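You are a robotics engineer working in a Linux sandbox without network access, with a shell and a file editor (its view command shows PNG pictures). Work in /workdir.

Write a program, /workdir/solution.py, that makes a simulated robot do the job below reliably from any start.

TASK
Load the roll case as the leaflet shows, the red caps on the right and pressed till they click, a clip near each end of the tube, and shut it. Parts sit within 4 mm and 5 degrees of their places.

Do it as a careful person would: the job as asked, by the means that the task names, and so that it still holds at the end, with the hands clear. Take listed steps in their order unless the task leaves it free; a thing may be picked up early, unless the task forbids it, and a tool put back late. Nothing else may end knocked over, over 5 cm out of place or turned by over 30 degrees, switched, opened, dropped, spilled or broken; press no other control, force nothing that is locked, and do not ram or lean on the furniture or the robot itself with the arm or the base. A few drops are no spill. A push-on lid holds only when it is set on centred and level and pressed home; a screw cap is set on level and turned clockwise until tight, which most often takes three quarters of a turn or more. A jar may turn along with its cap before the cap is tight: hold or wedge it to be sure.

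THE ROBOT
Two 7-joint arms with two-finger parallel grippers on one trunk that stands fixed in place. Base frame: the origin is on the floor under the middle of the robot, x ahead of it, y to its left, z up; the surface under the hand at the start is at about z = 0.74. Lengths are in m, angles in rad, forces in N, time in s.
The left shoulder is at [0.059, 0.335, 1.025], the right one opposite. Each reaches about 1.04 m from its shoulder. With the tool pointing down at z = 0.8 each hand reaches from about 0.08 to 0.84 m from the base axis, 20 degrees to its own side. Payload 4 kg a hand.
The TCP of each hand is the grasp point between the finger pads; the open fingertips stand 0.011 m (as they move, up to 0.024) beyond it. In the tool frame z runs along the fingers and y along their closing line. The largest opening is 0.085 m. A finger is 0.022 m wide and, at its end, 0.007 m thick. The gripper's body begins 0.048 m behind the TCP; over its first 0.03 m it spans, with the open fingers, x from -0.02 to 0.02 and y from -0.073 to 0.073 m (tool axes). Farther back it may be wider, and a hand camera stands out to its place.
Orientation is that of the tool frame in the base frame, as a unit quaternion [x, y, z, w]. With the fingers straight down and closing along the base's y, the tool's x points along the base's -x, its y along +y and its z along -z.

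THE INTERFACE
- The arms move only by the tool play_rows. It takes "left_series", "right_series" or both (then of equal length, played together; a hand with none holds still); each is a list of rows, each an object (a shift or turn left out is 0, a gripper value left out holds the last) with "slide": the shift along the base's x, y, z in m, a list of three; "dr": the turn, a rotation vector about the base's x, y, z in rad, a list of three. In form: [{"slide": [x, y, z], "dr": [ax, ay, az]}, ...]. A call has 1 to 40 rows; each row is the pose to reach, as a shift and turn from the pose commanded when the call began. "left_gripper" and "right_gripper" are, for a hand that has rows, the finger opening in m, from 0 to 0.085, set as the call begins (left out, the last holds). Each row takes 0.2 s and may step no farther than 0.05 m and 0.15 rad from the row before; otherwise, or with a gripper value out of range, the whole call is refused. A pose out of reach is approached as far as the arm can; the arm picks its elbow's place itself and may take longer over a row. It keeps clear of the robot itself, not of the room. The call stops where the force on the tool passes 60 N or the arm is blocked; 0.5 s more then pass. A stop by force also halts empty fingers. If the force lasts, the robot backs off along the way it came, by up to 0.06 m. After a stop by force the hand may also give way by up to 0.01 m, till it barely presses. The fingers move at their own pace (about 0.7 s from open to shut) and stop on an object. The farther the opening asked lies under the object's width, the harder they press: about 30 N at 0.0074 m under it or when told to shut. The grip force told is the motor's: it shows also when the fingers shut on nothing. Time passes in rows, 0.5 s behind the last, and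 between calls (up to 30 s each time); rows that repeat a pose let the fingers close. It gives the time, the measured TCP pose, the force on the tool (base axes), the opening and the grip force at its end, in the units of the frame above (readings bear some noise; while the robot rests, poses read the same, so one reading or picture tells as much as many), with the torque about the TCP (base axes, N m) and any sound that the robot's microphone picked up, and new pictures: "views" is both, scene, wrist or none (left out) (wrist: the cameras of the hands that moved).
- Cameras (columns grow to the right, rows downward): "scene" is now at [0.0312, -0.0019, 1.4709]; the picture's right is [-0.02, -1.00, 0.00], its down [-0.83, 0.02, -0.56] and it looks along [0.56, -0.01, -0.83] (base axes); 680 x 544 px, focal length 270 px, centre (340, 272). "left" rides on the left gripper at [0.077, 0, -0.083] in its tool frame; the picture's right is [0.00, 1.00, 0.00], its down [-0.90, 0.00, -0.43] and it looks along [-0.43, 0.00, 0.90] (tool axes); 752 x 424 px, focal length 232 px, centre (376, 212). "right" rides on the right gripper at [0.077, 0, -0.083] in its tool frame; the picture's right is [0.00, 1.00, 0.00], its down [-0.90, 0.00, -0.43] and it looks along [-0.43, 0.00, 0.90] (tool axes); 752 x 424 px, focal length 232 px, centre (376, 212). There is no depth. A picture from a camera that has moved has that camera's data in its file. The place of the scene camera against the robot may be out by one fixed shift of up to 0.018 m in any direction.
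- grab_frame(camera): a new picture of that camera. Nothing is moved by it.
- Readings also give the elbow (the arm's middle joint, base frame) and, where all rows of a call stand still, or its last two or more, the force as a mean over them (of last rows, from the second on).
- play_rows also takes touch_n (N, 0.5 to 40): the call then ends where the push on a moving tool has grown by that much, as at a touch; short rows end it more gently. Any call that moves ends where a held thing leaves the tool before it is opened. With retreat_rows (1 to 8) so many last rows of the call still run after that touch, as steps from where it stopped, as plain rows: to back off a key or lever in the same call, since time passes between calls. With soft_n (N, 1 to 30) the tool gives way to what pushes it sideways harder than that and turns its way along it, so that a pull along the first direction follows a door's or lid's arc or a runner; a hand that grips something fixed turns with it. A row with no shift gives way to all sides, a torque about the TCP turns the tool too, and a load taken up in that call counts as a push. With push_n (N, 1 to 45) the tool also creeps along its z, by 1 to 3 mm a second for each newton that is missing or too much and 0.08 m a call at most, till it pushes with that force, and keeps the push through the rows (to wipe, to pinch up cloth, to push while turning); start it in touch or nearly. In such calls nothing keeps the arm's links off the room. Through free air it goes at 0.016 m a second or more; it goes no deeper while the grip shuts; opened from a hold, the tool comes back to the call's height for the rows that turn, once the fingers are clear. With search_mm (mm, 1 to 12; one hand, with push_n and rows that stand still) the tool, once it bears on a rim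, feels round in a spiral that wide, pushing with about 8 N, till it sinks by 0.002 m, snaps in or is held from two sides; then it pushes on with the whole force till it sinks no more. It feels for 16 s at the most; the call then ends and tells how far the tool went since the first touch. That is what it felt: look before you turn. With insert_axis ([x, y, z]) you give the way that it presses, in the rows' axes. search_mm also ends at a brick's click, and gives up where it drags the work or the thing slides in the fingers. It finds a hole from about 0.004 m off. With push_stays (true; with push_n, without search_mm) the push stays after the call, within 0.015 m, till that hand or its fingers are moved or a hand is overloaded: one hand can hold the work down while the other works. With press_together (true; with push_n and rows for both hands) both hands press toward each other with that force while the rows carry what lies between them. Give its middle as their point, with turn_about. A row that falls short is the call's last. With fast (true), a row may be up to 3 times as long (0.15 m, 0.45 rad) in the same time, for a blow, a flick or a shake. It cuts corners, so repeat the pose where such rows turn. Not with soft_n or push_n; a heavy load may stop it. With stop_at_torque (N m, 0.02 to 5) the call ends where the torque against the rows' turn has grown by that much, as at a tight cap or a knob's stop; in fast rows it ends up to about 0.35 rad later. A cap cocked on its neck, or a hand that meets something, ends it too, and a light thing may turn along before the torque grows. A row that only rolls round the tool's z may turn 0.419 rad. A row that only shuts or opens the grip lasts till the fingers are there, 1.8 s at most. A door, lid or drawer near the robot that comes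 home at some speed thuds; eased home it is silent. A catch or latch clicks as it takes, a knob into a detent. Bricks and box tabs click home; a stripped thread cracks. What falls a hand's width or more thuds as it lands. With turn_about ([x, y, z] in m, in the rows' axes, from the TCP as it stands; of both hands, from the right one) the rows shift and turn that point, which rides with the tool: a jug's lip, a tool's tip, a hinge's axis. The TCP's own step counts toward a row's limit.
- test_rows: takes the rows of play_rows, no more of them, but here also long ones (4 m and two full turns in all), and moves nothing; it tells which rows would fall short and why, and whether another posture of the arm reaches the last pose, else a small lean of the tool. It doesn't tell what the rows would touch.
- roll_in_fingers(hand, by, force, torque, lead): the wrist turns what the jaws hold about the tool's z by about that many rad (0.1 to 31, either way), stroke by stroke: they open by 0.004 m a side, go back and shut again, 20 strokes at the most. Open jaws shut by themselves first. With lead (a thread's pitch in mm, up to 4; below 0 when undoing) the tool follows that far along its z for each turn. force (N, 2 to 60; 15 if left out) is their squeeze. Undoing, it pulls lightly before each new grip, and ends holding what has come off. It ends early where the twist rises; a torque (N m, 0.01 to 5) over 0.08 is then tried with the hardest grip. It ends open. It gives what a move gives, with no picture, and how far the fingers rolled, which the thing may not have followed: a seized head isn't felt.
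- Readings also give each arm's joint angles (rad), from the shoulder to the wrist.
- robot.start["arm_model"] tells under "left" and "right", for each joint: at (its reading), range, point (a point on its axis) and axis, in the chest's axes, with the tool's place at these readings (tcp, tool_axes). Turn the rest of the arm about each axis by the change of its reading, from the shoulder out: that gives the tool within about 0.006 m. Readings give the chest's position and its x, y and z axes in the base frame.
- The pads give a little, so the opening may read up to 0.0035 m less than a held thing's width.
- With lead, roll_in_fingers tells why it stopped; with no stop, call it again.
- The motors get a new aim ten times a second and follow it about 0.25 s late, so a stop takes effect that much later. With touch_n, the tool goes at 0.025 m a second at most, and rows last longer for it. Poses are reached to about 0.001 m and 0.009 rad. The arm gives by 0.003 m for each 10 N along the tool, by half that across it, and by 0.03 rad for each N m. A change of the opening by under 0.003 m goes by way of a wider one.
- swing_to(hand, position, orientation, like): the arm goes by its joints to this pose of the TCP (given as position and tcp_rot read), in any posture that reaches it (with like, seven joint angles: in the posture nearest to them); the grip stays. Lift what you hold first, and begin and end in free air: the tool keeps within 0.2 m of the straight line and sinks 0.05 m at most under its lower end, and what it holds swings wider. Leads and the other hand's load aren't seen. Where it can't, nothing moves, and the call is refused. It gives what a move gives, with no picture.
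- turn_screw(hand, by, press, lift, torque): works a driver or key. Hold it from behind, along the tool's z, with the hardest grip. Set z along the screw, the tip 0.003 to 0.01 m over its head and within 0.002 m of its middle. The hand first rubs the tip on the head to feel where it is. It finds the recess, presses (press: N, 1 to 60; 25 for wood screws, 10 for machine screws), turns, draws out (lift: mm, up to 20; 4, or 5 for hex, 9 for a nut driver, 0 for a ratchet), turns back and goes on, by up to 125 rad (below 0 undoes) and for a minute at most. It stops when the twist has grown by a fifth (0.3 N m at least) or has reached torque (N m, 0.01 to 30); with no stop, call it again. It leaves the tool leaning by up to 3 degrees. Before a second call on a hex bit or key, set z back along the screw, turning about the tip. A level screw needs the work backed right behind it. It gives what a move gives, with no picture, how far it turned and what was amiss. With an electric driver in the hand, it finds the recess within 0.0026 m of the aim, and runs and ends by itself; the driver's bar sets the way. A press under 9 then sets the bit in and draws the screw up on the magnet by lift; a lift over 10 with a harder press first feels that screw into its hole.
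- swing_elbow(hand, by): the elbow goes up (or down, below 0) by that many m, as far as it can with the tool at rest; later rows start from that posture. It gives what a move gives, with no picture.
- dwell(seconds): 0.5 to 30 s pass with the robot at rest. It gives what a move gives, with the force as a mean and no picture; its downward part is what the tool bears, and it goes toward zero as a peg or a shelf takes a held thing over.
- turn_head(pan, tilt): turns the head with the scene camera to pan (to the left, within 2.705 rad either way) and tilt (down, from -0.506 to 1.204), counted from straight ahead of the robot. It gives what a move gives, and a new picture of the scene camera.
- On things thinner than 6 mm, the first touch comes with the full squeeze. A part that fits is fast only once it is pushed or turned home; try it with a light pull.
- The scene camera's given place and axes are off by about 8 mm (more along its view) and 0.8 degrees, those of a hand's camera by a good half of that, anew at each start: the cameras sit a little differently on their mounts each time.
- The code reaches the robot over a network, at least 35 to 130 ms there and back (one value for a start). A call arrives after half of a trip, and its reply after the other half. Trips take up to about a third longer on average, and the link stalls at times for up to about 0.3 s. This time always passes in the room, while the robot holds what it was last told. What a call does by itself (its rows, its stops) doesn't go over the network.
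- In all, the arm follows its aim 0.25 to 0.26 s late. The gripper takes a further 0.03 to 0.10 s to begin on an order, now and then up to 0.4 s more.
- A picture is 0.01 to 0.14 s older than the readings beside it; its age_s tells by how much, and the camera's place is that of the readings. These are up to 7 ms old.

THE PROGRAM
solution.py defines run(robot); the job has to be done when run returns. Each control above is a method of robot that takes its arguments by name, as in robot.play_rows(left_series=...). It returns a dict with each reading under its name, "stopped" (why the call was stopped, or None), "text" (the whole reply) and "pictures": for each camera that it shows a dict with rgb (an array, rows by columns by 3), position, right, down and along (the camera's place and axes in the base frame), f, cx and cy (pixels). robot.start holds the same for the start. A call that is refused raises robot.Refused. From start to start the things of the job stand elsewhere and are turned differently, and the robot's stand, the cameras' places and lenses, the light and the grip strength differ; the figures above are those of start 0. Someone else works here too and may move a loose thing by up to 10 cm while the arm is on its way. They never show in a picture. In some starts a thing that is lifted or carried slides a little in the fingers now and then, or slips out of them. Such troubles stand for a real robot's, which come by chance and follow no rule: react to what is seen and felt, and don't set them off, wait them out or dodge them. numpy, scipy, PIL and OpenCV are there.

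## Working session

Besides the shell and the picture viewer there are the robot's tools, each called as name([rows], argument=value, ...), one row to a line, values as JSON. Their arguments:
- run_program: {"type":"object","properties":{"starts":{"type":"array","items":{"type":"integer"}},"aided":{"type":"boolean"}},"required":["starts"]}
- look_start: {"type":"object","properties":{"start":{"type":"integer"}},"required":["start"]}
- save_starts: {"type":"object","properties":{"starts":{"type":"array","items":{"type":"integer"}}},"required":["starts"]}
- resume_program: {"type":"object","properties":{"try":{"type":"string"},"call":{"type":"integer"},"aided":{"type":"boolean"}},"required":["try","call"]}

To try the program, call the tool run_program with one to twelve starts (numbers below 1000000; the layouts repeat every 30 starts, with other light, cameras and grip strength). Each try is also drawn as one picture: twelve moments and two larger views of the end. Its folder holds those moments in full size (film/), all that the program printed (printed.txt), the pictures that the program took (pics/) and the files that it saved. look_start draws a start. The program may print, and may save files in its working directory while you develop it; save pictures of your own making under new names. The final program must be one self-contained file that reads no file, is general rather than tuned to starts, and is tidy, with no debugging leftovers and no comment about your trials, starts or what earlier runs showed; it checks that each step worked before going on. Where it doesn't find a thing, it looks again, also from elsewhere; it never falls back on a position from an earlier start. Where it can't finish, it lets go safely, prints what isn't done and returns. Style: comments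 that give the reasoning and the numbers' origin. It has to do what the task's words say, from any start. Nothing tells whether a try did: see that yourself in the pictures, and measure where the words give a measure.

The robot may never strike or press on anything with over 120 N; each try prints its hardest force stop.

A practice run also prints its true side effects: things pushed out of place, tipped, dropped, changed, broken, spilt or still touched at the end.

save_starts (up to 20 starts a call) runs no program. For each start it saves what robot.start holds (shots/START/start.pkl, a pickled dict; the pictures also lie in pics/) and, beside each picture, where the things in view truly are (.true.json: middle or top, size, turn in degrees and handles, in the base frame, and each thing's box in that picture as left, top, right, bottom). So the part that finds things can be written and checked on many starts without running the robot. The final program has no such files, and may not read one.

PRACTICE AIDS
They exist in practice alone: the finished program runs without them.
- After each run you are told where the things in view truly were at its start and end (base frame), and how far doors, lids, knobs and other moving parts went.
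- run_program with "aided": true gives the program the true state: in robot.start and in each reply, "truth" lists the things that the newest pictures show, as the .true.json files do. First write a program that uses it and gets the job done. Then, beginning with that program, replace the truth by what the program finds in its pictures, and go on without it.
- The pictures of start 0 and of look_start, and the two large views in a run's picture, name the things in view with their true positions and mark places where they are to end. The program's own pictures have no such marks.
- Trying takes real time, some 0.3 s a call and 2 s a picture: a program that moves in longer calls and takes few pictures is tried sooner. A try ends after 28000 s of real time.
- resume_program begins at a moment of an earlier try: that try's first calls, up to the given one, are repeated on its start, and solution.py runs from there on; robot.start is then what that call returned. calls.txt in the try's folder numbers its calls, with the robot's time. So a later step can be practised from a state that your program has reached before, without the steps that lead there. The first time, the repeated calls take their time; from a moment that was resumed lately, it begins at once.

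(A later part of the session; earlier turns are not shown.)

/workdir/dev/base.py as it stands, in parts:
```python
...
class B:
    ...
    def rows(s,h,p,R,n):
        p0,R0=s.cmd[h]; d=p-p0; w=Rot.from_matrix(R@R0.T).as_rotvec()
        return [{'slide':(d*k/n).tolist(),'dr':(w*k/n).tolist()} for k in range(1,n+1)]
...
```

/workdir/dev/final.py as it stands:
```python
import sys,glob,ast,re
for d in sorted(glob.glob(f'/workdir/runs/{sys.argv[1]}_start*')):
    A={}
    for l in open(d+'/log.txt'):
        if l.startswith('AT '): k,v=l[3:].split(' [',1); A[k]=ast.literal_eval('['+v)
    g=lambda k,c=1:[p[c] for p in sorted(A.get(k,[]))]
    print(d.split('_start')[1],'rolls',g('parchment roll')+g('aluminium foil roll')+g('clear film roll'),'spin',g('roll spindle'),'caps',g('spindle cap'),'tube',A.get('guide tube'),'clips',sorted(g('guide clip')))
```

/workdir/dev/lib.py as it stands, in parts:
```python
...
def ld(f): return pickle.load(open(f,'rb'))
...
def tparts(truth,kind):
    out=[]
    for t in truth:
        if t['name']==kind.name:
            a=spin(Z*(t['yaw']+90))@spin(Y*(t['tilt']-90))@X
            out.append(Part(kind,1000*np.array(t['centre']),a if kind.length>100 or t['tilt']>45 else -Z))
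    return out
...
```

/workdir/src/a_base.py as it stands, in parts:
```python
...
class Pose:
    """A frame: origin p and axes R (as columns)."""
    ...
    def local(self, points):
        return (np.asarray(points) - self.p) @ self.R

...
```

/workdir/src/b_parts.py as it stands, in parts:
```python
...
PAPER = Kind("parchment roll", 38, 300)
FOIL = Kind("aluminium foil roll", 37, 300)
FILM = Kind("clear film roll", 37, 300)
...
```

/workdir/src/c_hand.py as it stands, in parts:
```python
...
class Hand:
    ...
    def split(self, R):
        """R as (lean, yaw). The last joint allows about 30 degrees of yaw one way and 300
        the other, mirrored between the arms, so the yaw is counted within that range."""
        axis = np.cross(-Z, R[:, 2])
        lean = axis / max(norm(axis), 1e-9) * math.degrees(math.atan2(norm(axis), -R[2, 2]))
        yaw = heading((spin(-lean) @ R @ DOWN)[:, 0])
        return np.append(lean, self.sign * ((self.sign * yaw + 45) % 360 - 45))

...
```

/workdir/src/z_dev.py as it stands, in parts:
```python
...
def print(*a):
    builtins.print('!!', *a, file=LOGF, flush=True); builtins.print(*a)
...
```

run_program(starts=[103,116,117,118,119,120,121,123,124,125,126,128], aided=true)

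```text
start 103: the program ran to its end; ended at 1871 s after 1439 calls; force stops 0; side effects: none; picture: runs/047_start103/film.png
truly, at the start (base frame, m): roll case middle [0.501, 0.022, 0.774], turned -91.0 degrees; clear film roll middle [0.427, 0.355, 0.762], turned -83.0 degrees; aluminium foil roll middle [0.436, 0.285, 0.762], turned -83.0 degrees; parchment roll middle [0.418, 0.424, 0.763], turned -83.0 degrees; roll spindle middle [0.47, -0.202, 0.764], turned -90.0 degrees; roll spindle middle [0.471, -0.25, 0.764], turned -90.0 degrees; roll spindle middle [0.471, -0.298, 0.764], turned -90.0 degrees; guide tube middle [0.471, -0.346, 0.764], turned -90.0 degrees; guide clip middle [0.256, 0.162, 0.755], turned -149.0 degrees; guide clip middle [0.311, 0.106, 0.759], turned -86.0 degrees; spindle cap middle [0.243, 0.049, 0.75], turned -145.0 degrees; spindle cap middle [0.318, 0.008, 0.754], turned 94.0 degrees; spindle cap middle [0.246, -0.142, 0.75], turned -21.0 degrees; roll case lid middle [0.66, 0.019, 0.917], turned to 112.0 degrees (shut 0.0, open 112.0); roll tray middle [0.427, 0.355, 0.745], turned -83.0 degrees; roll case leaflet middle [0.768, 0.315, 0.873], turned -90.0 degrees
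truly, at the end (base frame, m): roll case middle [0.502, 0.023, 0.774], turned -91.0 degrees; clear film roll middle [0.466, 0.025, 0.776], turned -1.0 degrees; aluminium foil roll middle [0.523, 0.023, 0.776], turned -1.0 degrees; parchment roll middle [0.581, 0.022, 0.776], turned -1.0 degrees; roll spindle middle [0.581, 0.022, 0.784], turned 179.0 degrees; roll spindle middle [0.523, 0.023, 0.784], turned 179.0 degrees; roll spindle middle [0.465, 0.024, 0.784], turned 179.0 degrees; guide tube middle [0.413, 0.026, 0.792], turned 179.0 degrees; guide clip middle [0.415, 0.138, 0.791], turned 179.0 degrees; guide clip middle [0.41, -0.088, 0.791], turned 179.0 degrees; spindle cap middle [0.461, -0.149, 0.784], turned 179.0 degrees; spindle cap middle [0.519, -0.15, 0.784], turned 179.0 degrees; spindle cap middle [0.577, -0.151, 0.784], turned -1.0 degrees; red tea towel middle [0.358, -0.702, 0.758]; blue dish cloth middle [0.59, -0.697, 0.759]; roll tray middle [0.427, 0.355, 0.745], turned -83.0 degrees
truly, parts that move: roll case lid turns from 0 (shut) to 112 (open) degrees: 112 at the start, -0 to 112 on the way, -0 at the end
the guide tube is not seen in the right hand

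start 116: the program ran to its end; ended at 1424 s after 1100 calls; force stops 0; side effects: none; picture: runs/047_start116/film.png
truly, at the start (base frame, m): roll case middle [0.572, 0.015, 0.774], turned -81.0 degrees; clear film roll middle [0.529, 0.342, 0.762], turned -86.0 degrees; aluminium foil roll middle [0.534, 0.272, 0.762], turned -86.0 degrees; parchment roll middle [0.524, 0.412, 0.763], turned -86.0 degrees; roll spindle middle [0.481, -0.214, 0.764], turned -90.0 degrees; roll spindle middle [0.481, -0.262, 0.764], turned -90.0 degrees; roll spindle middle [0.481, -0.31, 0.764], turned -90.0 degrees; guide tube middle [0.48, -0.358, 0.764], turned -90.0 degrees; guide clip middle [0.307, 0.2, 0.755], turned 79.0 degrees; guide clip middle [0.355, 0.08, 0.759], turned -90.0 degrees; spindle cap middle [0.365, 0.028, 0.754], turned 71.0 degrees; spindle cap middle [0.355, -0.018, 0.754], turned 90.0 degrees; spindle cap middle [0.397, -0.148, 0.75], turned 92.0 degrees; roll tray middle [0.529, 0.342, 0.745], turned -86.0 degrees; roll case lid middle [0.728, 0.039, 0.917], turned to 112.0 degrees (shut 0.0, open 112.0); spindle tray middle [0.481, -0.286, 0.752], turned -90.0 degrees
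truly, at the end (base frame, m): roll case middle [0.571, 0.014, 0.774], turned -81.0 degrees; clear film roll middle [0.533, 0.008, 0.776], turned 9.0 degrees; aluminium foil roll middle [0.591, 0.018, 0.777], turned 9.0 degrees; parchment roll middle [0.648, 0.027, 0.777], turned 9.0 degrees; roll spindle middle [0.648, 0.028, 0.784], turned -171.0 degrees; roll spindle middle [0.591, 0.018, 0.784], turned -171.0 degrees; roll spindle middle [0.533, 0.009, 0.784], turned -171.0 degrees; guide tube middle [0.483, 0.0, 0.792], turned -171.0 degrees; guide clip middle [0.501, -0.112, 0.791], turned -171.0 degrees; guide clip middle [0.465, 0.11, 0.791], turned 9.0 degrees; spindle cap middle [0.561, -0.162, 0.784], turned 9.0 degrees; spindle cap middle [0.618, -0.152, 0.784], turned -171.0 degrees; spindle cap middle [0.676, -0.143, 0.784], turned -171.0 degrees; red tea towel middle [0.408, -0.702, 0.758]; blue dish cloth middle [0.64, -0.697, 0.759]; roll tray middle [0.529, 0.342, 0.745], turned -86.0 degrees
truly, parts that move: roll case lid turns from 0 (shut) to 112 (open) degrees: 112 at the start, -0 to 112 on the way, -0 at the end
the spindle cap has been moved

start 117: the program ran to its end; ended at 1599 s after 1220 calls; force stops 0; side effects: none; picture: runs/047_start117/film.png
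truly, at the start (base frame, m): roll case middle [0.522, 0.037, 0.774], turned -80.0 degrees; clear film roll middle [0.431, 0.347, 0.762], turned -88.0 degrees; aluminium foil roll middle [0.433, 0.277, 0.762], turned -88.0 degrees; parchment roll middle [0.428, 0.417, 0.763], turned -88.0 degrees; roll spindle middle [0.454, -0.197, 0.764], turned -91.0 degrees; roll spindle middle [0.453, -0.245, 0.764], turned -91.0 degrees; roll spindle middle [0.451, -0.293, 0.764], turned -91.0 degrees; guide tube middle [0.45, -0.341, 0.764], turned -91.0 degrees; guide clip middle [0.322, 0.195, 0.75], turned 179.0 degrees; guide clip middle [0.319, 0.114, 0.759], turned -164.0 degrees; spindle cap middle [0.305, 0.03, 0.754], turned 90.0 degrees; spindle cap middle [0.305, -0.018, 0.754], turned 90.0 degrees; spindle cap middle [0.253, -0.12, 0.75], turned -150.0 degrees; roll case lid middle [0.678, 0.063, 0.917], turned to 112.0 degrees (shut 0.0, open 112.0); roll tray middle [0.431, 0.347, 0.745], turned -88.0 degrees; spindle tray middle [0.452, -0.269, 0.752], turned -91.0 degrees
truly, at the end (base frame, m): roll case middle [0.522, 0.036, 0.774], turned -80.0 degrees; clear film roll middle [0.487, 0.031, 0.777], turned 10.0 degrees; aluminium foil roll middle [0.544, 0.041, 0.777], turned 9.0 degrees; parchment roll middle [0.6, 0.049, 0.776], turned 10.0 degrees; roll spindle middle [0.6, 0.05, 0.784], turned -170.0 degrees; roll spindle middle [0.543, 0.04, 0.784], turned -170.0 degrees; roll spindle middle [0.486, 0.03, 0.784], turned -170.0 degrees; guide tube middle [0.435, 0.021, 0.792], turned -170.0 degrees; guide clip middle [0.454, -0.091, 0.791], turned -170.0 degrees; guide clip middle [0.416, 0.133, 0.791], turned -170.0 degrees; spindle cap middle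 [0.515, -0.14, 0.784], turned -170.0 degrees; spindle cap middle [0.572, -0.131, 0.784], turned 10.0 degrees; spindle cap middle [0.629, -0.121, 0.784], turned -170.0 degrees; red tea towel middle [0.358, -0.702, 0.758]; blue dish cloth middle [0.59, -0.697, 0.759]; roll tray middle [0.431, 0.347, 0.745], turned -88.0 degrees
truly, parts that move: roll case lid turns from 0 (shut) to 112 (open) degrees: 112 at the start, -0 to 112 on the way, -0 at the end

start 118: the program ran to its end; ended at 1420 s after 1096 calls; force stops 0; side effects: none; picture: runs/047_start118/film.png
truly, at the start (base frame, m): roll case middle [0.558, 0.038, 0.774], turned -103.0 degrees; clear film roll middle [0.494, 0.351, 0.762], turned -90.0 degrees; aluminium foil roll middle [0.494, 0.281, 0.762], turned -90.0 degrees; parchment roll middle [0.494, 0.421, 0.763], turned -90.0 degrees; roll spindle middle [0.49, -0.214, 0.764], turned -90.0 degrees; roll spindle middle [0.49, -0.262, 0.764], turned -90.0 degrees; roll spindle middle [0.49, -0.31, 0.764], turned -90.0 degrees; guide tube middle [0.49, -0.358, 0.764], turned -90.0 degrees; guide clip middle [0.308, 0.205, 0.755], turned -50.0 degrees; guide clip middle [0.305, 0.091, 0.755], turned 24.0 degrees; spindle cap middle [0.369, 0.071, 0.754], turned -167.0 degrees; spindle cap middle [0.355, -0.018, 0.754], turned 90.0 degrees; spindle cap middle [0.315, -0.141, 0.75], turned -160.0 degrees; roll tray middle [0.494, 0.351, 0.745], turned -90.0 degrees; roll case lid middle [0.712, 0.002, 0.917], turned to 112.0 degrees (shut 0.0, open 112.0); spindle tray middle [0.49, -0.285, 0.752], turned -90.0 degrees
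truly, at the end (base frame, m): roll case middle [0.558, 0.038, 0.774], turned -103.0 degrees; clear film roll middle [0.522, 0.046, 0.777], turned -13.0 degrees; aluminium foil roll middle [0.577, 0.034, 0.777], turned -13.0 degrees; parchment roll middle [0.636, 0.021, 0.777], turned -13.0 degrees; roll spindle middle [0.635, 0.021, 0.784], turned 167.0 degrees; roll spindle middle [0.578, 0.034, 0.784], turned 167.0 degrees; roll spindle middle [0.522, 0.047, 0.784], turned 167.0 degrees; guide tube middle [0.47, 0.058, 0.792], turned 167.0 degrees; guide clip middle [0.445, -0.053, 0.791], turned 167.0 degrees; guide clip middle [0.496, 0.168, 0.791], turned -13.0 degrees; spindle cap middle [0.483, -0.122, 0.784], turned 167.0 degrees; spindle cap middle [0.539, -0.135, 0.784], turned -13.0 degrees; spindle cap middle [0.596, -0.148, 0.784], turned 167.0 degrees; red tea towel middle [0.408, -0.702, 0.758]; blue dish cloth middle [0.64, -0.698, 0.759]; roll tray middle [0.494, 0.351, 0.745], turned -90.0 degrees
truly, parts that move: roll case lid turns from 0 (shut) to 112 (open) degrees: 112 at the start, -0 to 112 on the way, -0 at the end

start 119: the program ran to its end; ended at 1344 s after 1084 calls; force stops 0; side effects: none; picture: runs/047_start119/film.png
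truly, at the start (base frame, m): roll case middle [0.488, -0.003, 0.774], turned -89.0 degrees; clear film roll middle [0.461, 0.305, 0.762], turned -93.0 degrees; aluminium foil roll middle [0.457, 0.235, 0.762], turned -93.0 degrees; parchment roll middle [0.464, 0.375, 0.763], turned -93.0 degrees; roll spindle middle [0.449, -0.243, 0.764], turned -82.0 degrees; roll spindle middle [0.456, -0.291, 0.764], turned -82.0 degrees; roll spindle middle [0.463, -0.338, 0.764], turned -82.0 degrees; guide tube middle [0.47, -0.385, 0.764], turned -82.0 degrees; guide clip middle [0.295, 0.158, 0.755], turned 7.0 degrees; guide clip middle [0.298, 0.022, 0.759], turned -91.0 degrees; spindle cap middle [0.297, -0.028, 0.754], turned 89.0 degrees; spindle cap middle [0.296, -0.076, 0.754], turned 89.0 degrees; spindle cap middle [0.295, -0.124, 0.754], turned 89.0 degrees; roll case lid middle [0.647, -0.001, 0.917], turned to 112.0 degrees (shut 0.0, open 112.0); roll tray middle [0.461, 0.305, 0.745], turned -93.0 degrees; spindle tray middle [0.459, -0.314, 0.752], turned -82.0 degrees
truly, at the end (base frame, m): roll case middle [0.488, -0.003, 0.774], turned -89.0 degrees; clear film roll middle [0.452, -0.002, 0.776], turned 1.0 degrees; aluminium foil roll middle [0.511, -0.001, 0.777], turned 0.0 degrees; parchment roll middle [0.569, 0.0, 0.777], turned 1.0 degrees; roll spindle middle [0.568, -0.001, 0.784], turned -179.0 degrees; roll spindle middle [0.509, -0.002, 0.784], turned -180.0 degrees; roll spindle middle [0.452, -0.002, 0.784], turned -179.0 degrees; guide tube middle [0.399, -0.003, 0.792], turned -179.0 degrees; guide clip middle [0.4, -0.116, 0.791], turned -179.0 degrees; guide clip middle [0.398, 0.108, 0.791], turned -179.0 degrees; spindle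 cap middle [0.453, -0.175, 0.784], turned 0.0 degrees; spindle cap middle [0.511, -0.175, 0.784], turned 0.0 degrees; spindle cap middle [0.57, -0.174, 0.784], turned 0.0 degrees; red tea towel middle [0.358, -0.752, 0.758]; blue dish cloth middle [0.59, -0.747, 0.759]; spindle tray middle [0.459, -0.314, 0.752], turned -82.0 degrees
truly, parts that move: roll case lid turns from 0 (shut) to 112 (open) degrees: 112 at the start, -0 to 112 on the way, -0 at the end

start 120: the program ran to its end; ended at 1326 s after 997 calls; force stops 0; side effects: none; picture: runs/047_start120/film.png
truly, at the start (base frame, m): roll case middle [0.582, -0.036, 0.774], turned -88.0 degrees; clear film roll middle [0.57, 0.298, 0.762], turned -78.0 degrees; aluminium foil roll middle [0.585, 0.23, 0.762], turned -78.0 degrees; parchment roll middle [0.555, 0.367, 0.763], turned -78.0 degrees; roll spindle middle [0.559, -0.266, 0.764], turned -86.0 degrees; roll spindle middle [0.563, -0.314, 0.764], turned -86.0 degrees; roll spindle middle [0.567, -0.362, 0.764], turned -86.0 degrees; guide tube middle [0.571, -0.41, 0.764], turned -86.0 degrees; guide clip middle [0.405, 0.076, 0.759], turned -90.0 degrees; guide clip middle [0.405, 0.03, 0.759], turned -90.0 degrees; spindle cap middle [0.41, -0.009, 0.754], turned -163.0 degrees; spindle cap middle [0.421, -0.081, 0.754], turned 11.0 degrees; spindle cap middle [0.344, -0.142, 0.75], turned 175.0 degrees; roll tray middle [0.57, 0.298, 0.745], turned -78.0 degrees; roll case lid middle [0.74, -0.03, 0.917], turned to 112.0 degrees (shut 0.0, open 112.0); fittings tray middle [0.405, -0.02, 0.745], turned -90.0 degrees
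truly, at the end (base frame, m): roll case middle [0.582, -0.036, 0.774], turned -88.0 degrees; clear film roll middle [0.546, -0.038, 0.777], turned 2.0 degrees; aluminium foil roll middle [0.602, -0.035, 0.776], turned 2.0 degrees; parchment roll middle [0.661, -0.032, 0.776], turned 2.0 degrees; roll spindle middle [0.66, -0.032, 0.784], turned -178.0 degrees; roll spindle middle [0.602, -0.034, 0.784], turned -178.0 degrees; roll spindle middle [0.545, -0.037, 0.784], turned -178.0 degrees; guide tube middle [0.492, -0.039, 0.792], turned -178.0 degrees; guide clip middle [0.497, -0.154, 0.791], turned -178.0 degrees; guide clip middle [0.488, 0.074, 0.791], turned 2.0 degrees; spindle cap middle [0.551, -0.21, 0.784], turned -178.0 degrees; spindle cap middle [0.609, -0.207, 0.784], turned 2.0 degrees; spindle cap middle [0.667, -0.205, 0.784], turned 2.0 degrees; red tea towel middle [0.458, -0.752, 0.758]; spindle tray middle [0.565, -0.339, 0.752], turned -85.0 degrees; blue dish cloth middle [0.69, -0.747, 0.759]
truly, parts that move: roll case lid turns from 0 (shut) to 112 (open) degrees: 112 at the start, -0 to 112 on the way, -0 at the end

start 121: the program ran to its end; ended at 1420 s after 1100 calls; force stops 0; side effects: none; picture: runs/047_start121/film.png
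truly, at the start (base frame, m): roll case middle [0.57, -0.062, 0.774], turned -103.0 degrees; clear film roll middle [0.462, 0.254, 0.762], turned -89.0 degrees; aluminium foil roll middle [0.463, 0.184, 0.762], turned -89.0 degrees; parchment roll middle [0.461, 0.324, 0.763], turned -89.0 degrees; roll spindle middle [0.53, -0.317, 0.764], turned -83.0 degrees; roll spindle middle [0.537, -0.365, 0.764], turned -83.0 degrees; roll spindle middle [0.543, -0.413, 0.764], turned -83.0 degrees; guide tube middle [0.549, -0.46, 0.764], turned -83.0 degrees; guide clip middle [0.312, 0.098, 0.755], turned 152.0 degrees; guide clip middle [0.34, 0.011, 0.759], turned 59.0 degrees; spindle cap middle [0.356, -0.072, 0.754], turned 88.0 degrees; spindle cap middle [0.355, -0.12, 0.754], turned 88.0 degrees; spindle cap middle [0.383, -0.227, 0.75], turned -70.0 degrees; roll tray middle [0.462, 0.254, 0.745], turned -89.0 degrees; roll case lid middle [0.724, -0.097, 0.917], turned to 112.0 degrees (shut 0.0, open 112.0); spindle tray middle [0.54, -0.388, 0.752], turned -83.0 degrees
truly, at the end (base frame, m): roll case middle [0.57, -0.062, 0.774], turned -103.0 degrees; clear film roll middle [0.534, -0.053, 0.776], turned -13.0 degrees; aluminium foil roll middle [0.59, -0.066, 0.777], turned -13.0 degrees; parchment roll middle [0.648, -0.079, 0.777], turned -13.0 degrees; roll spindle middle [0.647, -0.079, 0.784], turned 167.0 degrees; roll spindle middle [0.591, -0.066, 0.784], turned 167.0 degrees; roll spindle middle [0.534, -0.053, 0.784], turned 167.0 degrees; guide tube middle [0.482, -0.041, 0.792], turned 167.0 degrees; guide clip middle [0.457, -0.153, 0.791], turned -13.0 degrees; guide clip middle [0.508, 0.069, 0.791], turned 167.0 degrees; spindle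 cap middle [0.494, -0.221, 0.784], turned 167.0 degrees; spindle cap middle [0.552, -0.234, 0.784], turned 167.0 degrees; spindle cap middle [0.609, -0.247, 0.784], turned 166.0 degrees; red tea towel middle [0.408, -0.802, 0.758]; spindle tray middle [0.539, -0.385, 0.752], turned -84.0 degrees; blue dish cloth middle [0.64, -0.797, 0.759]
truly, parts that move: roll case lid turns from 0 (shut) to 112 (open) degrees: 112 at the start, -0 to 112 on the way, -0 at the end
the spindle cap has been moved

start 123: the program ran to its end; ended at 1424 s after 1119 calls; force stops 0; side effects: none; picture: runs/047_start123/film.png
truly, at the start (base frame, m): roll case middle [0.577, -0.114, 0.774], turned -79.0 degrees; clear film roll middle [0.491, 0.2, 0.762], turned -90.0 degrees; aluminium foil roll middle [0.492, 0.13, 0.762], turned -90.0 degrees; parchment roll middle [0.49, 0.27, 0.763], turned -90.0 degrees; roll spindle middle [0.545, -0.37, 0.764], turned -96.0 degrees; roll spindle middle [0.54, -0.417, 0.764], turned -96.0 degrees; roll spindle middle [0.535, -0.465, 0.764], turned -96.0 degrees; guide tube middle [0.53, -0.513, 0.764], turned -96.0 degrees; guide clip middle [0.304, 0.012, 0.755], turned 101.0 degrees; guide clip middle [0.368, -0.062, 0.759], turned -90.0 degrees; spindle cap middle [0.368, -0.112, 0.754], turned 90.0 degrees; spindle cap middle [0.356, -0.201, 0.754], turned 96.0 degrees; spindle cap middle [0.322, -0.28, 0.75], turned -88.0 degrees; roll tray middle [0.491, 0.2, 0.745], turned -90.0 degrees; roll case lid middle [0.733, -0.084, 0.917], turned to 112.0 degrees (shut 0.0, open 112.0); fittings tray middle [0.368, -0.112, 0.745], turned -90.0 degrees
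truly, at the end (base frame, m): roll case middle [0.577, -0.114, 0.774], turned -79.0 degrees; clear film roll middle [0.541, -0.121, 0.776], turned 11.0 degrees; aluminium foil roll middle [0.597, -0.109, 0.776], turned 11.0 degrees; parchment roll middle [0.655, -0.098, 0.777], turned 11.0 degrees; roll spindle middle [0.654, -0.098, 0.784], turned -169.0 degrees; roll spindle middle [0.597, -0.109, 0.784], turned -169.0 degrees; roll spindle middle [0.54, -0.12, 0.784], turned -169.0 degrees; guide tube middle [0.489, -0.129, 0.792], turned -169.0 degrees; guide clip middle [0.511, -0.242, 0.791], turned 11.0 degrees; guide clip middle [0.468, -0.018, 0.791], turned 11.0 degrees; spindle cap middle [0.573, -0.29, 0.784], turned 11.0 degrees; spindle cap middle [0.629, -0.279, 0.784], turned -169.0 degrees; spindle cap middle [0.686, -0.268, 0.784], turned 11.0 degrees; spindle tray middle [0.537, -0.438, 0.752], turned -96.0 degrees; red tea towel middle [0.408, -0.852, 0.758]
truly, parts that move: roll case lid turns from 0 (shut) to 112 (open) degrees: 112 at the start, -0 to 112 on the way, -0 at the end

start 124: the program ran to its end; ended at 1430 s after 1153 calls; force stops 0; side effects: none; picture: runs/047_start124/film.png
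truly, at the start (base frame, m): roll case middle [0.515, -0.098, 0.774], turned -93.0 degrees; clear film roll middle [0.445, 0.24, 0.762], turned -86.0 degrees; aluminium foil roll middle [0.45, 0.171, 0.762], turned -86.0 degrees; parchment roll middle [0.44, 0.31, 0.763], turned -86.0 degrees; roll spindle middle [0.45, -0.318, 0.764], turned -90.0 degrees; roll spindle middle [0.45, -0.366, 0.764], turned -90.0 degrees; roll spindle middle [0.45, -0.414, 0.764], turned -90.0 degrees; guide tube middle [0.45, -0.462, 0.764], turned -90.0 degrees; guide clip middle [0.267, 0.09, 0.755], turned -179.0 degrees; guide clip middle [0.323, -0.041, 0.759], turned 108.0 degrees; spindle cap middle [0.321, -0.085, 0.754], turned 128.0 degrees; spindle cap middle [0.29, -0.156, 0.754], turned 18.0 degrees; spindle cap middle [0.29, -0.232, 0.75], turned 79.0 degrees; roll case lid middle [0.673, -0.105, 0.917], turned to 112.0 degrees (shut 0.0, open 112.0); spindle tray middle [0.45, -0.39, 0.752], turned -90.0 degrees; roll tray middle [0.445, 0.24, 0.745], turned -86.0 degrees
truly, at the end (base frame, m): roll case middle [0.515, -0.096, 0.774], turned -93.0 degrees; clear film roll middle [0.479, -0.094, 0.777], turned -3.0 degrees; aluminium foil roll middle [0.536, -0.096, 0.777], turned -3.0 degrees; parchment roll middle [0.594, -0.097, 0.776], turned -3.0 degrees; roll spindle middle [0.594, -0.099, 0.784], turned 177.0 degrees; roll spindle middle [0.536, -0.096, 0.784], turned 177.0 degrees; roll spindle middle [0.478, -0.093, 0.784], turned 177.0 degrees; guide tube middle [0.425, -0.092, 0.792], turned 177.0 degrees; guide clip middle [0.42, -0.204, 0.791], turned -3.0 degrees; guide clip middle [0.431, 0.022, 0.791], turned 177.0 degrees; spindle cap middle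 [0.469, -0.266, 0.784], turned -3.0 degrees; spindle cap middle [0.527, -0.269, 0.784], turned -3.0 degrees; spindle cap middle [0.585, -0.272, 0.784], turned 177.0 degrees; red tea towel middle [0.358, -0.802, 0.758]; spindle tray middle [0.45, -0.389, 0.752], turned -90.0 degrees; blue dish cloth middle [0.59, -0.797, 0.759]
truly, parts that move: roll case lid turns from 0 (shut) to 112 (open) degrees: 112 at the start, -0 to 112 on the way, -0 at the end

start 125: the program ran to its end; ended at 1513 s after 1188 calls; force stops 0; side effects: none; picture: runs/047_start125/film.png
truly, at the start (base frame, m): roll case middle [0.508, -0.021, 0.774], turned -105.0 degrees; clear film roll middle [0.439, 0.298, 0.762], turned -93.0 degrees; aluminium foil roll middle [0.435, 0.228, 0.762], turned -93.0 degrees; parchment roll middle [0.443, 0.368, 0.763], turned -93.0 degrees; roll spindle middle [0.455, -0.268, 0.764], turned -89.0 degrees; roll spindle middle [0.456, -0.316, 0.764], turned -89.0 degrees; roll spindle middle [0.456, -0.364, 0.764], turned -89.0 degrees; guide tube middle [0.457, -0.412, 0.764], turned -89.0 degrees; guide clip middle [0.306, 0.113, 0.759], turned -90.0 degrees; guide clip middle [0.306, 0.067, 0.759], turned -90.0 degrees; spindle cap middle [0.306, 0.017, 0.754], turned 90.0 degrees; spindle cap middle [0.328, -0.059, 0.754], turned -171.0 degrees; spindle cap middle [0.322, -0.168, 0.75], turned 16.0 degrees; spindle tray middle [0.456, -0.339, 0.752], turned -89.0 degrees; roll tray middle [0.439, 0.298, 0.745], turned -93.0 degrees; roll case lid middle [0.661, -0.063, 0.917], turned to 112.0 degrees (shut 0.0, open 112.0)
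truly, at the end (base frame, m): roll case middle [0.508, -0.021, 0.774], turned -105.0 degrees; clear film roll middle [0.473, -0.011, 0.777], turned -15.0 degrees; aluminium foil roll middle [0.528, -0.025, 0.777], turned -15.0 degrees; parchment roll middle [0.584, -0.04, 0.777], turned -15.0 degrees; roll spindle middle [0.585, -0.041, 0.784], turned 165.0 degrees; roll spindle middle [0.529, -0.026, 0.784], turned 165.0 degrees; roll spindle middle [0.473, -0.01, 0.784], turned 165.0 degrees; guide tube middle [0.422, 0.003, 0.792], turned 165.0 degrees; guide clip middle [0.392, -0.106, 0.791], turned 165.0 degrees; guide clip middle [0.451, 0.112, 0.791], turned -15.0 degrees; spindle cap middle [0.427, -0.177, 0.784], turned -15.0 degrees; spindle cap middle [0.483, -0.192, 0.784], turned 165.0 degrees; spindle cap middle [0.539, -0.208, 0.784], turned -15.0 degrees; red tea towel middle [0.358, -0.752, 0.758]; blue dish cloth middle [0.59, -0.747, 0.759]; spindle tray middle [0.456, -0.339, 0.752], turned -90.0 degrees
truly, parts that move: roll case lid turns from 0 (shut) to 112 (open) degrees: 112 at the start, -0 to 112 on the way, -0 at the end
the fingers met something above the spindle cap

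start 126: the program ran to its end; ended at 1330 s after 1038 calls; force stops 0; side effects: none; picture: runs/047_start126/film.png
truly, at the start (base frame, m): roll case middle [0.534, -0.045, 0.774], turned -94.0 degrees; clear film roll middle [0.5, 0.25, 0.762], turned -90.0 degrees; aluminium foil roll middle [0.5, 0.18, 0.762], turned -90.0 degrees; parchment roll middle [0.5, 0.32, 0.763], turned -90.0 degrees; roll spindle middle [0.523, -0.319, 0.764], turned -101.0 degrees; roll spindle middle [0.513, -0.366, 0.764], turned -101.0 degrees; roll spindle middle [0.504, -0.414, 0.764], turned -101.0 degrees; guide tube middle [0.495, -0.461, 0.764], turned -101.0 degrees; guide clip middle [0.344, 0.106, 0.755], turned 6.0 degrees; guide clip middle [0.344, -0.028, 0.759], turned -86.0 degrees; spindle cap middle [0.347, -0.078, 0.754], turned 94.0 degrees; spindle cap middle [0.35, -0.126, 0.754], turned 94.0 degrees; spindle cap middle [0.334, -0.179, 0.754], turned 168.0 degrees; spindle tray middle [0.509, -0.39, 0.752], turned -101.0 degrees; roll case lid middle [0.692, -0.055, 0.917], turned to 112.0 degrees (shut 0.0, open 112.0); roll tray middle [0.5, 0.25, 0.745], turned -90.0 degrees
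truly, at the end (base frame, m): roll case middle [0.534, -0.045, 0.774], turned -94.0 degrees; clear film roll middle [0.496, -0.042, 0.777], turned -4.0 degrees; aluminium foil roll middle [0.556, -0.045, 0.777], turned -3.0 degrees; parchment roll middle [0.613, -0.048, 0.777], turned -3.0 degrees; roll spindle middle [0.613, -0.049, 0.784], turned 176.0 degrees; roll spindle middle [0.555, -0.045, 0.784], turned 176.0 degrees; roll spindle middle [0.497, -0.042, 0.784], turned 176.0 degrees; guide tube middle [0.445, -0.038, 0.792], turned 176.0 degrees; guide clip middle [0.438, -0.152, 0.791], turned 176.0 degrees; guide clip middle [0.452, 0.075, 0.791], turned -4.0 degrees; spindle cap middle [0.486, -0.214, 0.784], turned 176.0 degrees; spindle cap middle [0.544, -0.218, 0.784], turned 176.0 degrees; spindle cap middle [0.602, -0.221, 0.784], turned 176.0 degrees; red tea towel middle [0.408, -0.802, 0.758]; spindle tray middle [0.508, -0.391, 0.752], turned -101.0 degrees; blue dish cloth middle [0.64, -0.797, 0.759]
truly, parts that move: roll case lid turns from 0 (shut) to 112 (open) degrees: 112 at the start, -0 to 112 on the way, -0 at the end

start 128: the program ran to its end; ended at 1437 s after 1071 calls; force stops 0; side effects: none; picture: runs/047_start128/film.png
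truly, at the start (base frame, m): roll case middle [0.631, -0.024, 0.774], turned -102.0 degrees; clear film roll middle [0.533, 0.284, 0.762], turned -90.0 degrees; aluminium foil roll middle [0.533, 0.214, 0.762], turned -90.0 degrees; parchment roll middle [0.534, 0.354, 0.763], turned -90.0 degrees; roll spindle middle [0.569, -0.263, 0.764], turned -91.0 degrees; roll spindle middle [0.568, -0.311, 0.764], turned -91.0 degrees; roll spindle middle [0.568, -0.359, 0.764], turned -91.0 degrees; guide tube middle [0.567, -0.407, 0.764], turned -91.0 degrees; guide clip middle [0.399, 0.128, 0.755], turned -104.0 degrees; guide clip middle [0.414, 0.007, 0.759], turned -92.0 degrees; spindle cap middle [0.412, -0.043, 0.754], turned 88.0 degrees; spindle cap middle [0.41, -0.091, 0.754], turned 88.0 degrees; spindle cap middle [0.347, -0.176, 0.75], turned -135.0 degrees; fittings tray middle [0.412, -0.043, 0.745], turned -92.0 degrees; roll tray middle [0.533, 0.284, 0.745], turned -90.0 degrees; spindle tray middle [0.568, -0.334, 0.752], turned -91.0 degrees
truly, at the end (base frame, m): roll case middle [0.631, -0.024, 0.774], turned -102.0 degrees; clear film roll middle [0.594, -0.017, 0.776], turned -12.0 degrees; aluminium foil roll middle [0.653, -0.027, 0.776], turned -12.0 degrees; parchment roll middle [0.709, -0.039, 0.777], turned -12.0 degrees; roll spindle middle [0.709, -0.04, 0.784], turned 168.0 degrees; roll spindle middle [0.652, -0.028, 0.784], turned 168.0 degrees; roll spindle middle [0.595, -0.015, 0.784], turned 168.0 degrees; guide tube middle [0.544, -0.005, 0.792], turned 168.0 degrees; guide clip middle [0.52, -0.117, 0.791], turned 168.0 degrees; guide clip middle [0.568, 0.106, 0.791], turned -12.0 degrees; spindle cap middle [0.558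, -0.184, 0.784], turned 168.0 degrees; spindle cap middle [0.615, -0.197, 0.784], turned 168.0 degrees; spindle cap middle [0.673, -0.21, 0.784], turned -12.0 degrees; red tea towel middle [0.458, -0.752, 0.758]; blue dish cloth middle [0.69, -0.747, 0.759]
truly, parts that move: roll case lid turns from 0 (shut) to 112 (open) degrees: 112 at the start, -0 to 112 on the way, -0 at the end
```

```bash
cd /workdir; python dev/final.py 047; for s in 125 116 121; do echo == $s; grep -E "^!!" -B14 -A45 runs/047_start$s/log.txt | grep -E "SEE fitting|pic.*confirm|!!|stopped" | cut -c1-210; done; grep -E "SEE fitting guide" runs/047_start1{03,17}/log.txt
```

```text
103 rolls [1.2, 0.9, 1.6] spin [0.6, 0.9, 1.2] caps [-172.5, -172.2, -171.9] tube [[-88.6, 1.4, 52.0]] clips [-112.6, 113.4]
116 rolls [0.8, 0.9, 0.1] spin [1.1, 0.9, 1.8] caps [-172.1, -171.3, -171.5] tube [[-88.7, 0.1, 52.0]] clips [-113.3, 111.6]
117 rolls [0.5, 1.9, 1.4] spin [0.6, 1.0, 1.5] caps [-171.9, -172.4, -172.0] tube [[-89.5, 0.2, 52.0]] clips [-113.4, 113.8]
118 rolls [2.1, 1.1, 0.1] spin [1.1, 1.4, 1.8] caps [-172.3, -172.1, -171.6] tube [[-89.5, -0.2, 52.0]] clips [-113.9, 112.9]
119 rolls [2.2, 1.6, 1.0] spin [1.0, 0.6, 1.2] caps [-172.0, -172.4, -171.8] tube [[-89.5, 0.3, 52.0]] clips [-112.7, 111.4]
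120 rolls [1.2, 0.5, -0.3] spin [0.8, 1.5, 1.3] caps [-172.4, -171.6, -171.9] tube [[-89.7, 0.8, 52.0]] clips [-114.3, 113.9]
121 rolls [1.2, 0.7, 0.6] spin [0.6, 0.9, 1.0] caps [-172.1, -171.6, -171.3] tube [[-90.1, 0.4, 52.0]] clips [-114.3, 113.5]
123 rolls [0.4, 0.6, -0.6] spin [0.6, 0.6, 0.6] caps [-172.6, -172.4, -172.4] tube [[-89.6, 1.5, 52.0]] clips [-113.7, 114.4]
124 rolls [4.5, 2.8, 2.2] spin [3.2, 2.8, 2.5] caps [-170.0, -170.4, -170.7] tube [[-89.6, 1.7, 52.0]] clips [-110.4, 115.9]
125 rolls [1.6, 1.4, 0.5] spin [1.4, 0.7, 0.9] caps [-171.8, -171.6, -172.3] tube [[-89.6, 0.6, 52.0]] clips [-112.5, 113.4]
126 rolls [2.3, 1.5, 0.4] spin [0.5, 1.4, 1.3] caps [-171.8, -172.0, -171.1] tube [[-89.3, 1.0, 52.0]] clips [-113.2, 114.2]
128 rolls [2.5, 2.2, -0.8] spin [1.4, 1.0, 1.5] caps [-171.6, -172.0, -172.2] tube [[-89.3, 0.2, 52.0]] clips [-114.3, 113.8]
== 125
SEE fitting spindle cap [ 322.4 -168.8  751.2] [-0. -0. -1.] err [ 0.4 -0.8  1.2] 1.15
  pic 63 right confirm
r #619  816.3 [ 321. -159.  790.] F[-1.4, -0.1, 0.3] g37.0 q[0.2, 0.9, -1.0, 2.1, 1.1, 1.2, -0.1] s43 stopped in row 1 (right hand): the force on the tool changed by as much as was asked; the commanded pose now
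!! the fingers met something above the spindle cap
SEE fitting spindle cap [ 322.8 -168.5  750.5] [-0. -0. -1.] err [ 0.8 -0.5  0.5] 1.17
  pic 68 right confirm
== 116
SEE fitting spindle cap [355.7 -18.  754.6] [-0. -0. -1.] err [0.7 0.  0.6] 1.13
  pic 69 right confirm
!! the spindle cap has been moved
SEE fitting spindle cap [371.1 -71.6 754.8] [-0. -0. -1.] err [ 0.1 -0.6  0.8] 1.15
  pic 74 right confirm
== 121
SEE fitting spindle cap [356.5 -72.3 754. ] [-0. -0. -1.] err [ 0.5 -0.3 -0. ] 1.18
  pic 75 right confirm
!! the spindle cap has been moved
SEE fitting spindle cap [ 355.  -148.3  752.8] [-0. -0. -1.] err [ 1.  -0.3 -1.2] 1.2
  pic 80 right confirm
runs/047_start103/log.txt:SEE fitting guide clip [310.8 106.6 755. ] [-0. -0. -1.] err [-0.2  0.6 -4. ] 0.93
runs/047_start103/log.txt:SEE fitting guide clip [309.4 104.4 759.6] [-0. -0. -1.] err [-0.6 -0.6  0.6] 1.09
runs/047_start103/log.txt:SEE fitting guide clip [256.1 160.9 755. ] [-0. -0. -1.] err [ 0.1 -1.1  0. ] 0.91
runs/047_start117/log.txt:SEE fitting guide clip [321.5 194.6 750.8] [0. 1. 0.] err [-0.5 -0.4  0.8] 1.13
runs/047_start117/log.txt:SEE fitting guide clip [319.4 113.7 758.4] [-0. -0. -1.] err [ 0.4 -0.3 -0.6] 1.16
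```

```bash
cd /workdir; grep -E "^STEP|SEE (case|fitcase|laid|clips)|heard" runs/047_start124/log.txt | cut -c1-150 | sed 's/q\[.*\]//' | tail -62; cat > dev/t45.py <<'EOF'
exec(open('/workdir/dev/lib.py').read())
last=None
for f in sorted(glob.glob(f'/workdir/runs/{sys.argv[1]}/p*.pkl')):
    t=[t for t in ld(f)['truth'] if t['name']=='roll case']
    if t and (t[0]['centre'],t[0]['yaw'])!=last: last=(t[0]['centre'],t[0]['yaw']); print(f.split('/')[-1],last)
EOF
python dev/t45.py 047_start124
```

```text
SEE fitcase 0 [0. 0.] 0.0 0.969
STEP thread_spindle aluminium foil roll 21.0 # 317
SEE fitcase 0 [0. 0.] 0.0 0.97
SEE laid aluminium foil roll [21.3 -1.7 36. ] err [ 0.6 -0.5  0. ] 4.7
STEP push_spindle aluminium foil roll 21.0 # 407
SEE fitcase 0 [0. 0.] 0.0 0.958
STEP lay_roll clear film roll -37.0 # 426
SEE fitcase 0 [0. 0.] 0.0 0.814
SEE fitcase 112 [-0.5 -0. ] 0.2 0.819
SEE fitcase 0 [0. 0.] 0.0 0.96
STEP thread_spindle clear film roll -37.0 # 492
SEE fitcase 0 [0. 0.] 0.0 0.959
SEE laid clear film roll [-38.3   1.8  36. ] err [-0.8 -0.3  0. ] 6.0
STEP push_spindle clear film roll -37.0 # 576
SEE fitcase 0 [0. 0.] 0.0 0.952
STEP press_cap 79.0 # 596
SEE fitcase 0 [0. 0.] 0.0 0.972
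r #638  811.6 [ 584. -298.  788.] F[1.1, -6.3, -0.8] g25.3  t90 heard: snap
SEE fitcase 0 [0. 0.] 0.0 0.941
SEE fitcase 112 [-0.3  0.2] 0.0 0.942
STEP press_cap 21.0 # 649
SEE fitcase 0 [0. 0.] 0.0 0.953
r #694  880.9 [ 526. -295.  789.] F[-0.8, -4.1, -0.6] g25.4  t90 heard: snap
SEE fitcase 0 [0. 0.] 0.0 0.924
SEE fitcase 112 [-0.3  0.2] -0.1 0.926
STEP press_cap -37.0 # 704
SEE fitcase 0 [0. 0.] 0.0 0.934
SEE fitcase 112 [-0.2 -0. ] 0.0 0.935
r #753  952.7 [ 468. -292.  788.] F[-3.9, -16.0, 2.6] g25.5  t90 heard: snap
SEE fitcase 0 [0. 0.] 0.0 0.864
SEE fitcase 112 [-0.1  1.7] -0.2 0.899
STEP fit_tube # 763
STEP fit_clip -1 # 786
STEP fit_clip 1 # 900
STEP lay_tube 0 # 1003
SEE fitcase 0 [0. 0.] 0.0 0.755
SEE fitcase 112 [-0.1  1.7] -0.2 0.791
STEP place_clips # 1017
SEE laid guide tube [-88.7   1.4  51.5] err [-0.2  0.6 -0.5] 3.6
SEE clips [-117.4  112.9] true [-115.7, 114.5]
SEE laid guide tube [-89.    0.4  51.5] err [ 0.6 -2.3 -0.5] 3.7
SEE clips [-112.4  114.4] true [-110.8, 116.5]
SEE laid guide tube [-89.3   1.6  51.5] err [ 0.3 -0.1 -0.5] 3.8
SEE clips [-114.4  111.9] true [-113.0, 114.3]
SEE fitcase 0 [0. 0.] 0.0 0.816
SEE fitcase 112 [-0.1  1.7] -0.2 0.85
STEP centre_rolls # 1060
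SEE laid parchment roll [80.2  1.8 37. ] err [-0.4 -1.8  0. ] 4.4
SEE laid aluminium foil roll [22.   1.3 37. ] err [ 0.5 -1.6  0. ] 5.0
SEE laid clear film roll [-37.1   2.1  37. ] err [ 0.6 -2.   0. ] 6.6
SEE laid parchment roll [80.2  1.8 37. ] err [-0.4 -1.7  0. ] 4.1
SEE laid aluminium foil roll [21.8  1.3 37. ] err [ 0.2 -1.6  1. ] 5.0
SEE laid clear film roll [-36.1  -0.1  37. ] err [-0.6 -2.3  0. ] 6.6
SEE laid parchment roll [78.8  0.6 37. ] err [-0.8 -2.   1. ] 4.9
SEE laid aluminium foil roll [22.   1.2 37. ] err [ 0.5 -1.6  0. ] 4.7
SEE laid clear film roll [-36.   -0.1  37. ] err [-0.5 -2.3  0. ] 6.6
SEE fitcase 0 [0. 0.] 0.0 0.819
SEE fitcase 112 [-0.1  1.7] -0.2 0.852
STEP shut_lid # 1130
SEE fitcase 0 [0. 0.] 0.0 0.781
SEE fitcase 112 [-0.1  1.7] -0.2 0.821
r #1142  1416.8 [379.  -2. 850.] F[-0.2, 0.1, -0.4] g45.3  s31 heard: click
p001_scene_survey.pkl ([0.515, -0.098, 0.774], -93.0)
p077_scene_followcase.pkl ([0.515, -0.096, 0.774], -93.0)
```

```bash
cd /workdir; cat > dev/t46.py <<'EOF'
exec(open('/workdir/dev/lib.py').read())
for d in sorted(glob.glob(f'/workdir/runs/{sys.argv[1]}')):
    fs=sorted(glob.glob(d+'/p*.pkl')); print(d.split('/')[-1]); c=None; rows=[]
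    for f in fs[-int(sys.argv[2]):]:
        p=ld(f); c=Pose(*p['case'])
        rows.append([ (c.local(q[0].p)[:2] if q else np.full(2,np.nan)) for q in (tparts(p['truth'],k) for k in (PAPER,FOIL,FILM))])
        print('  ',f.split('/')[-1][:22].ljust(22),*[r.round(1) for r in rows[-1]])
EOF
python dev/t46.py 047_start124 15; grep -n "STEP centre_rolls" -A75 runs/047_start124/log.txt | tail -42 | cut -c1-120 | sed 's/q\[.*\]//'
```

```text
047_start124
   p095_right_laid.pkl    [80.5  3.6] [21.5  2.8] [-37.6   4.1]
   p096_right_laid.pkl    [80.5  3.6] [21.5  2.8] [-37.6   4.1]
   p097_right_laid.pkl    [80.5  3.6] [21.5  2.8] [-37.6   4.1]
   p098_scene_followcase. [80.5  3.6] [21.5  2.8] [-37.6   4.1]
   p099_right_laid.pkl    [80.5  3.6] [21.5  2.8] [-37.6   4.1]
   p100_right_laid.pkl    [80.5  3.6] [21.5  2.8] [-37.6   4.1]
   p101_right_laid.pkl    [80.5  3.6] [21.5  2.8] [-37.6   4.1]
   p102_right_laid.pkl    [80.5  3.6] [21.5  2.8] [-35.5   2.2]
   p103_right_laid.pkl    [80.5  3.6] [21.5  2.8] [-35.5   2.2]
   p104_right_laid.pkl    [80.5  3.6] [21.5  2.8] [-35.5   2.2]
   p105_right_laid.pkl    [79.6  2.5] [21.5  2.8] [-35.5   2.2]
   p106_right_laid.pkl    [79.6  2.5] [21.5  2.8] [-35.5   2.2]
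   p107_right_laid.pkl    [79.6  2.5] [21.5  2.8] [-35.5   2.2]
   p108_scene_followcase. [79.6  2.5] [21.5  2.8] [-35.5   2.2]
   p109_scene_checkcase.p [79.6  2.5] [21.5  2.8] [-35.5   2.2]
1110-  pic 103 right laid
1111-SEE laid aluminium foil roll [21.8  1.3 37. ] err [ 0.2 -1.6  1. ] 5.0
1112-r #1096  1352.8 [ 580. -104.  928.] F[-0.5, 0.3, -0.1] g85.1  s48
1113-r #1098  1354.1 [521. -99. 907.] F[0.8, 0.2, -0.2] g85.1  s44
1114-  pic 104 right laid
1115-SEE laid clear film roll [-36.1  -0.1  37. ] err [-0.6 -2.3  0. ] 6.6
1116-r #1100  1356.0 [ 540. -115.  881.] F[-0.1, -0.1, 0.2] g28.5  s32
1117-r #1101 swing_elbow 1357.3 [ 539. -116.  881.] F[-0.1, -0.1, -0.4] g28.5  s47
1118-r #1102  1359.1 [ 557. -131.  856.] F[-0.2, -0.3, -0.5] g28.5  s35
1119-r #1103  1360.0 [ 563. -137.  847.] F[0.2, 0.3, -0.2] g28.5  s31
1120-r #1104 swing_elbow 1361.4 [ 564. -137.  847.] F[-0.6, -0.8, 0.9] g28.5  s45
1121-r #1105  1362.2 [ 575. -138.  817.] F[0.1, 0.3, 0.1] g28.5  s46
1122-r #1106  1363.5 [ 579. -138.  809.] F[-0.4, 0.4, 0.4] g28.5  s45 stopped in 
1123-r #1107  1364.3 [ 579. -138.  809.] F[0.1, 0.5, 2.5] g28.5  s45
1124-r #1108  1365.2 [ 579. -139.  809.] F[-0.4, 1.3, 3.6] g28.7  s46
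1125-r #1109  1366.6 [ 578. -140.  809.] F[0.2, 0.3, 0.6] g36.6  s46
1126-r #1110  1367.4 [ 564. -137.  845.] F[-0.8, 0.4, 0.0] g36.6  s45
1127-r #1111  1368.9 [ 563. -138.  929.] F[-0.5, -0.5, 0.4] g85.5  s46
1128-r #1113  1370.7 [ 584. -128.  930.] F[0.3, -0.3, 0.4] g85.5  s55
1129-r #1114  1372.5 [ 604. -119.  930.] F[0.3, 0.3, 0.3] g85.5  s65
1130-r #1115  1373.4 [ 608. -116.  911.] F[0.0, 0.1, -0.8] g85.5  s67
1131-  pic 105 right laid
1132-SEE laid parchment roll [78.8  0.6 37. ] err [-0.8 -2.   1. ] 4.9
1133-r #1117  1374.3 [ 608. -117.  930.] F[-0.5, 0.6, -0.4] g85.5  s66
1134-r #1119  1375.5 [ 581. -101.  907.] F[0.4, -1.1, -0.5] g85.5  s69
1135-  pic 106 right laid
1136-SEE laid aluminium foil roll [22.   1.2 37. ] err [ 0.5 -1.6  0. ] 4.7
1137-r #1121  1376.4 [ 580. -101.  930.] F[0.3, 0.2, -0.2] g85.5  s68
1138-r #1123  1377.6 [523. -96. 906.] F[0.0, 0.6, 0.0] g85.5  s66
1139-  pic 107 right laid
1140-SEE laid clear film roll [-36.   -0.1  37. ] err [-0.5 -2.3  0. ] 6.6
1141-r #1125  1379.4 [ 479. -268.  978.] F[-0.3, 0.1, 0.2] g85.5  s68
1142-r #1126  1381.4 [ 453. -391. 1012.] F[-0.7, 0.7, 0.3] g85.5  s74
1143-r #1127 swing_elbow 1382.8 [ 453. -391. 1012.] F[-0.1, 1.1, -0.4] g85.5  s49
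1144-r #1128  1384.0 [ 420. -516. 1046.] F[-0.5, 0.5, -0.7] g85.5  s55
1145-r #1129  1385.0 [ 400. -595. 1068.] F[0.9, -0.3, 0.1] g85.5  s60
1146-  pic 108 scene followcase
1147-SEE fitcase 0 [0. 0.] 0.0 0.819
1148-SEE fitcase 112 [-0.1  1.7] -0.2 0.852
1149-STEP shut_lid # 1130
1150-r #1131  1390.3 [ 400. -595. 1068.] F[1.4, -0.6, 0.5] g45.1  s59
1151-r #1132  1391.5 [ 453. -486. 1069.] F[0.1, 0.3, -0.2] g45.1  s48
```

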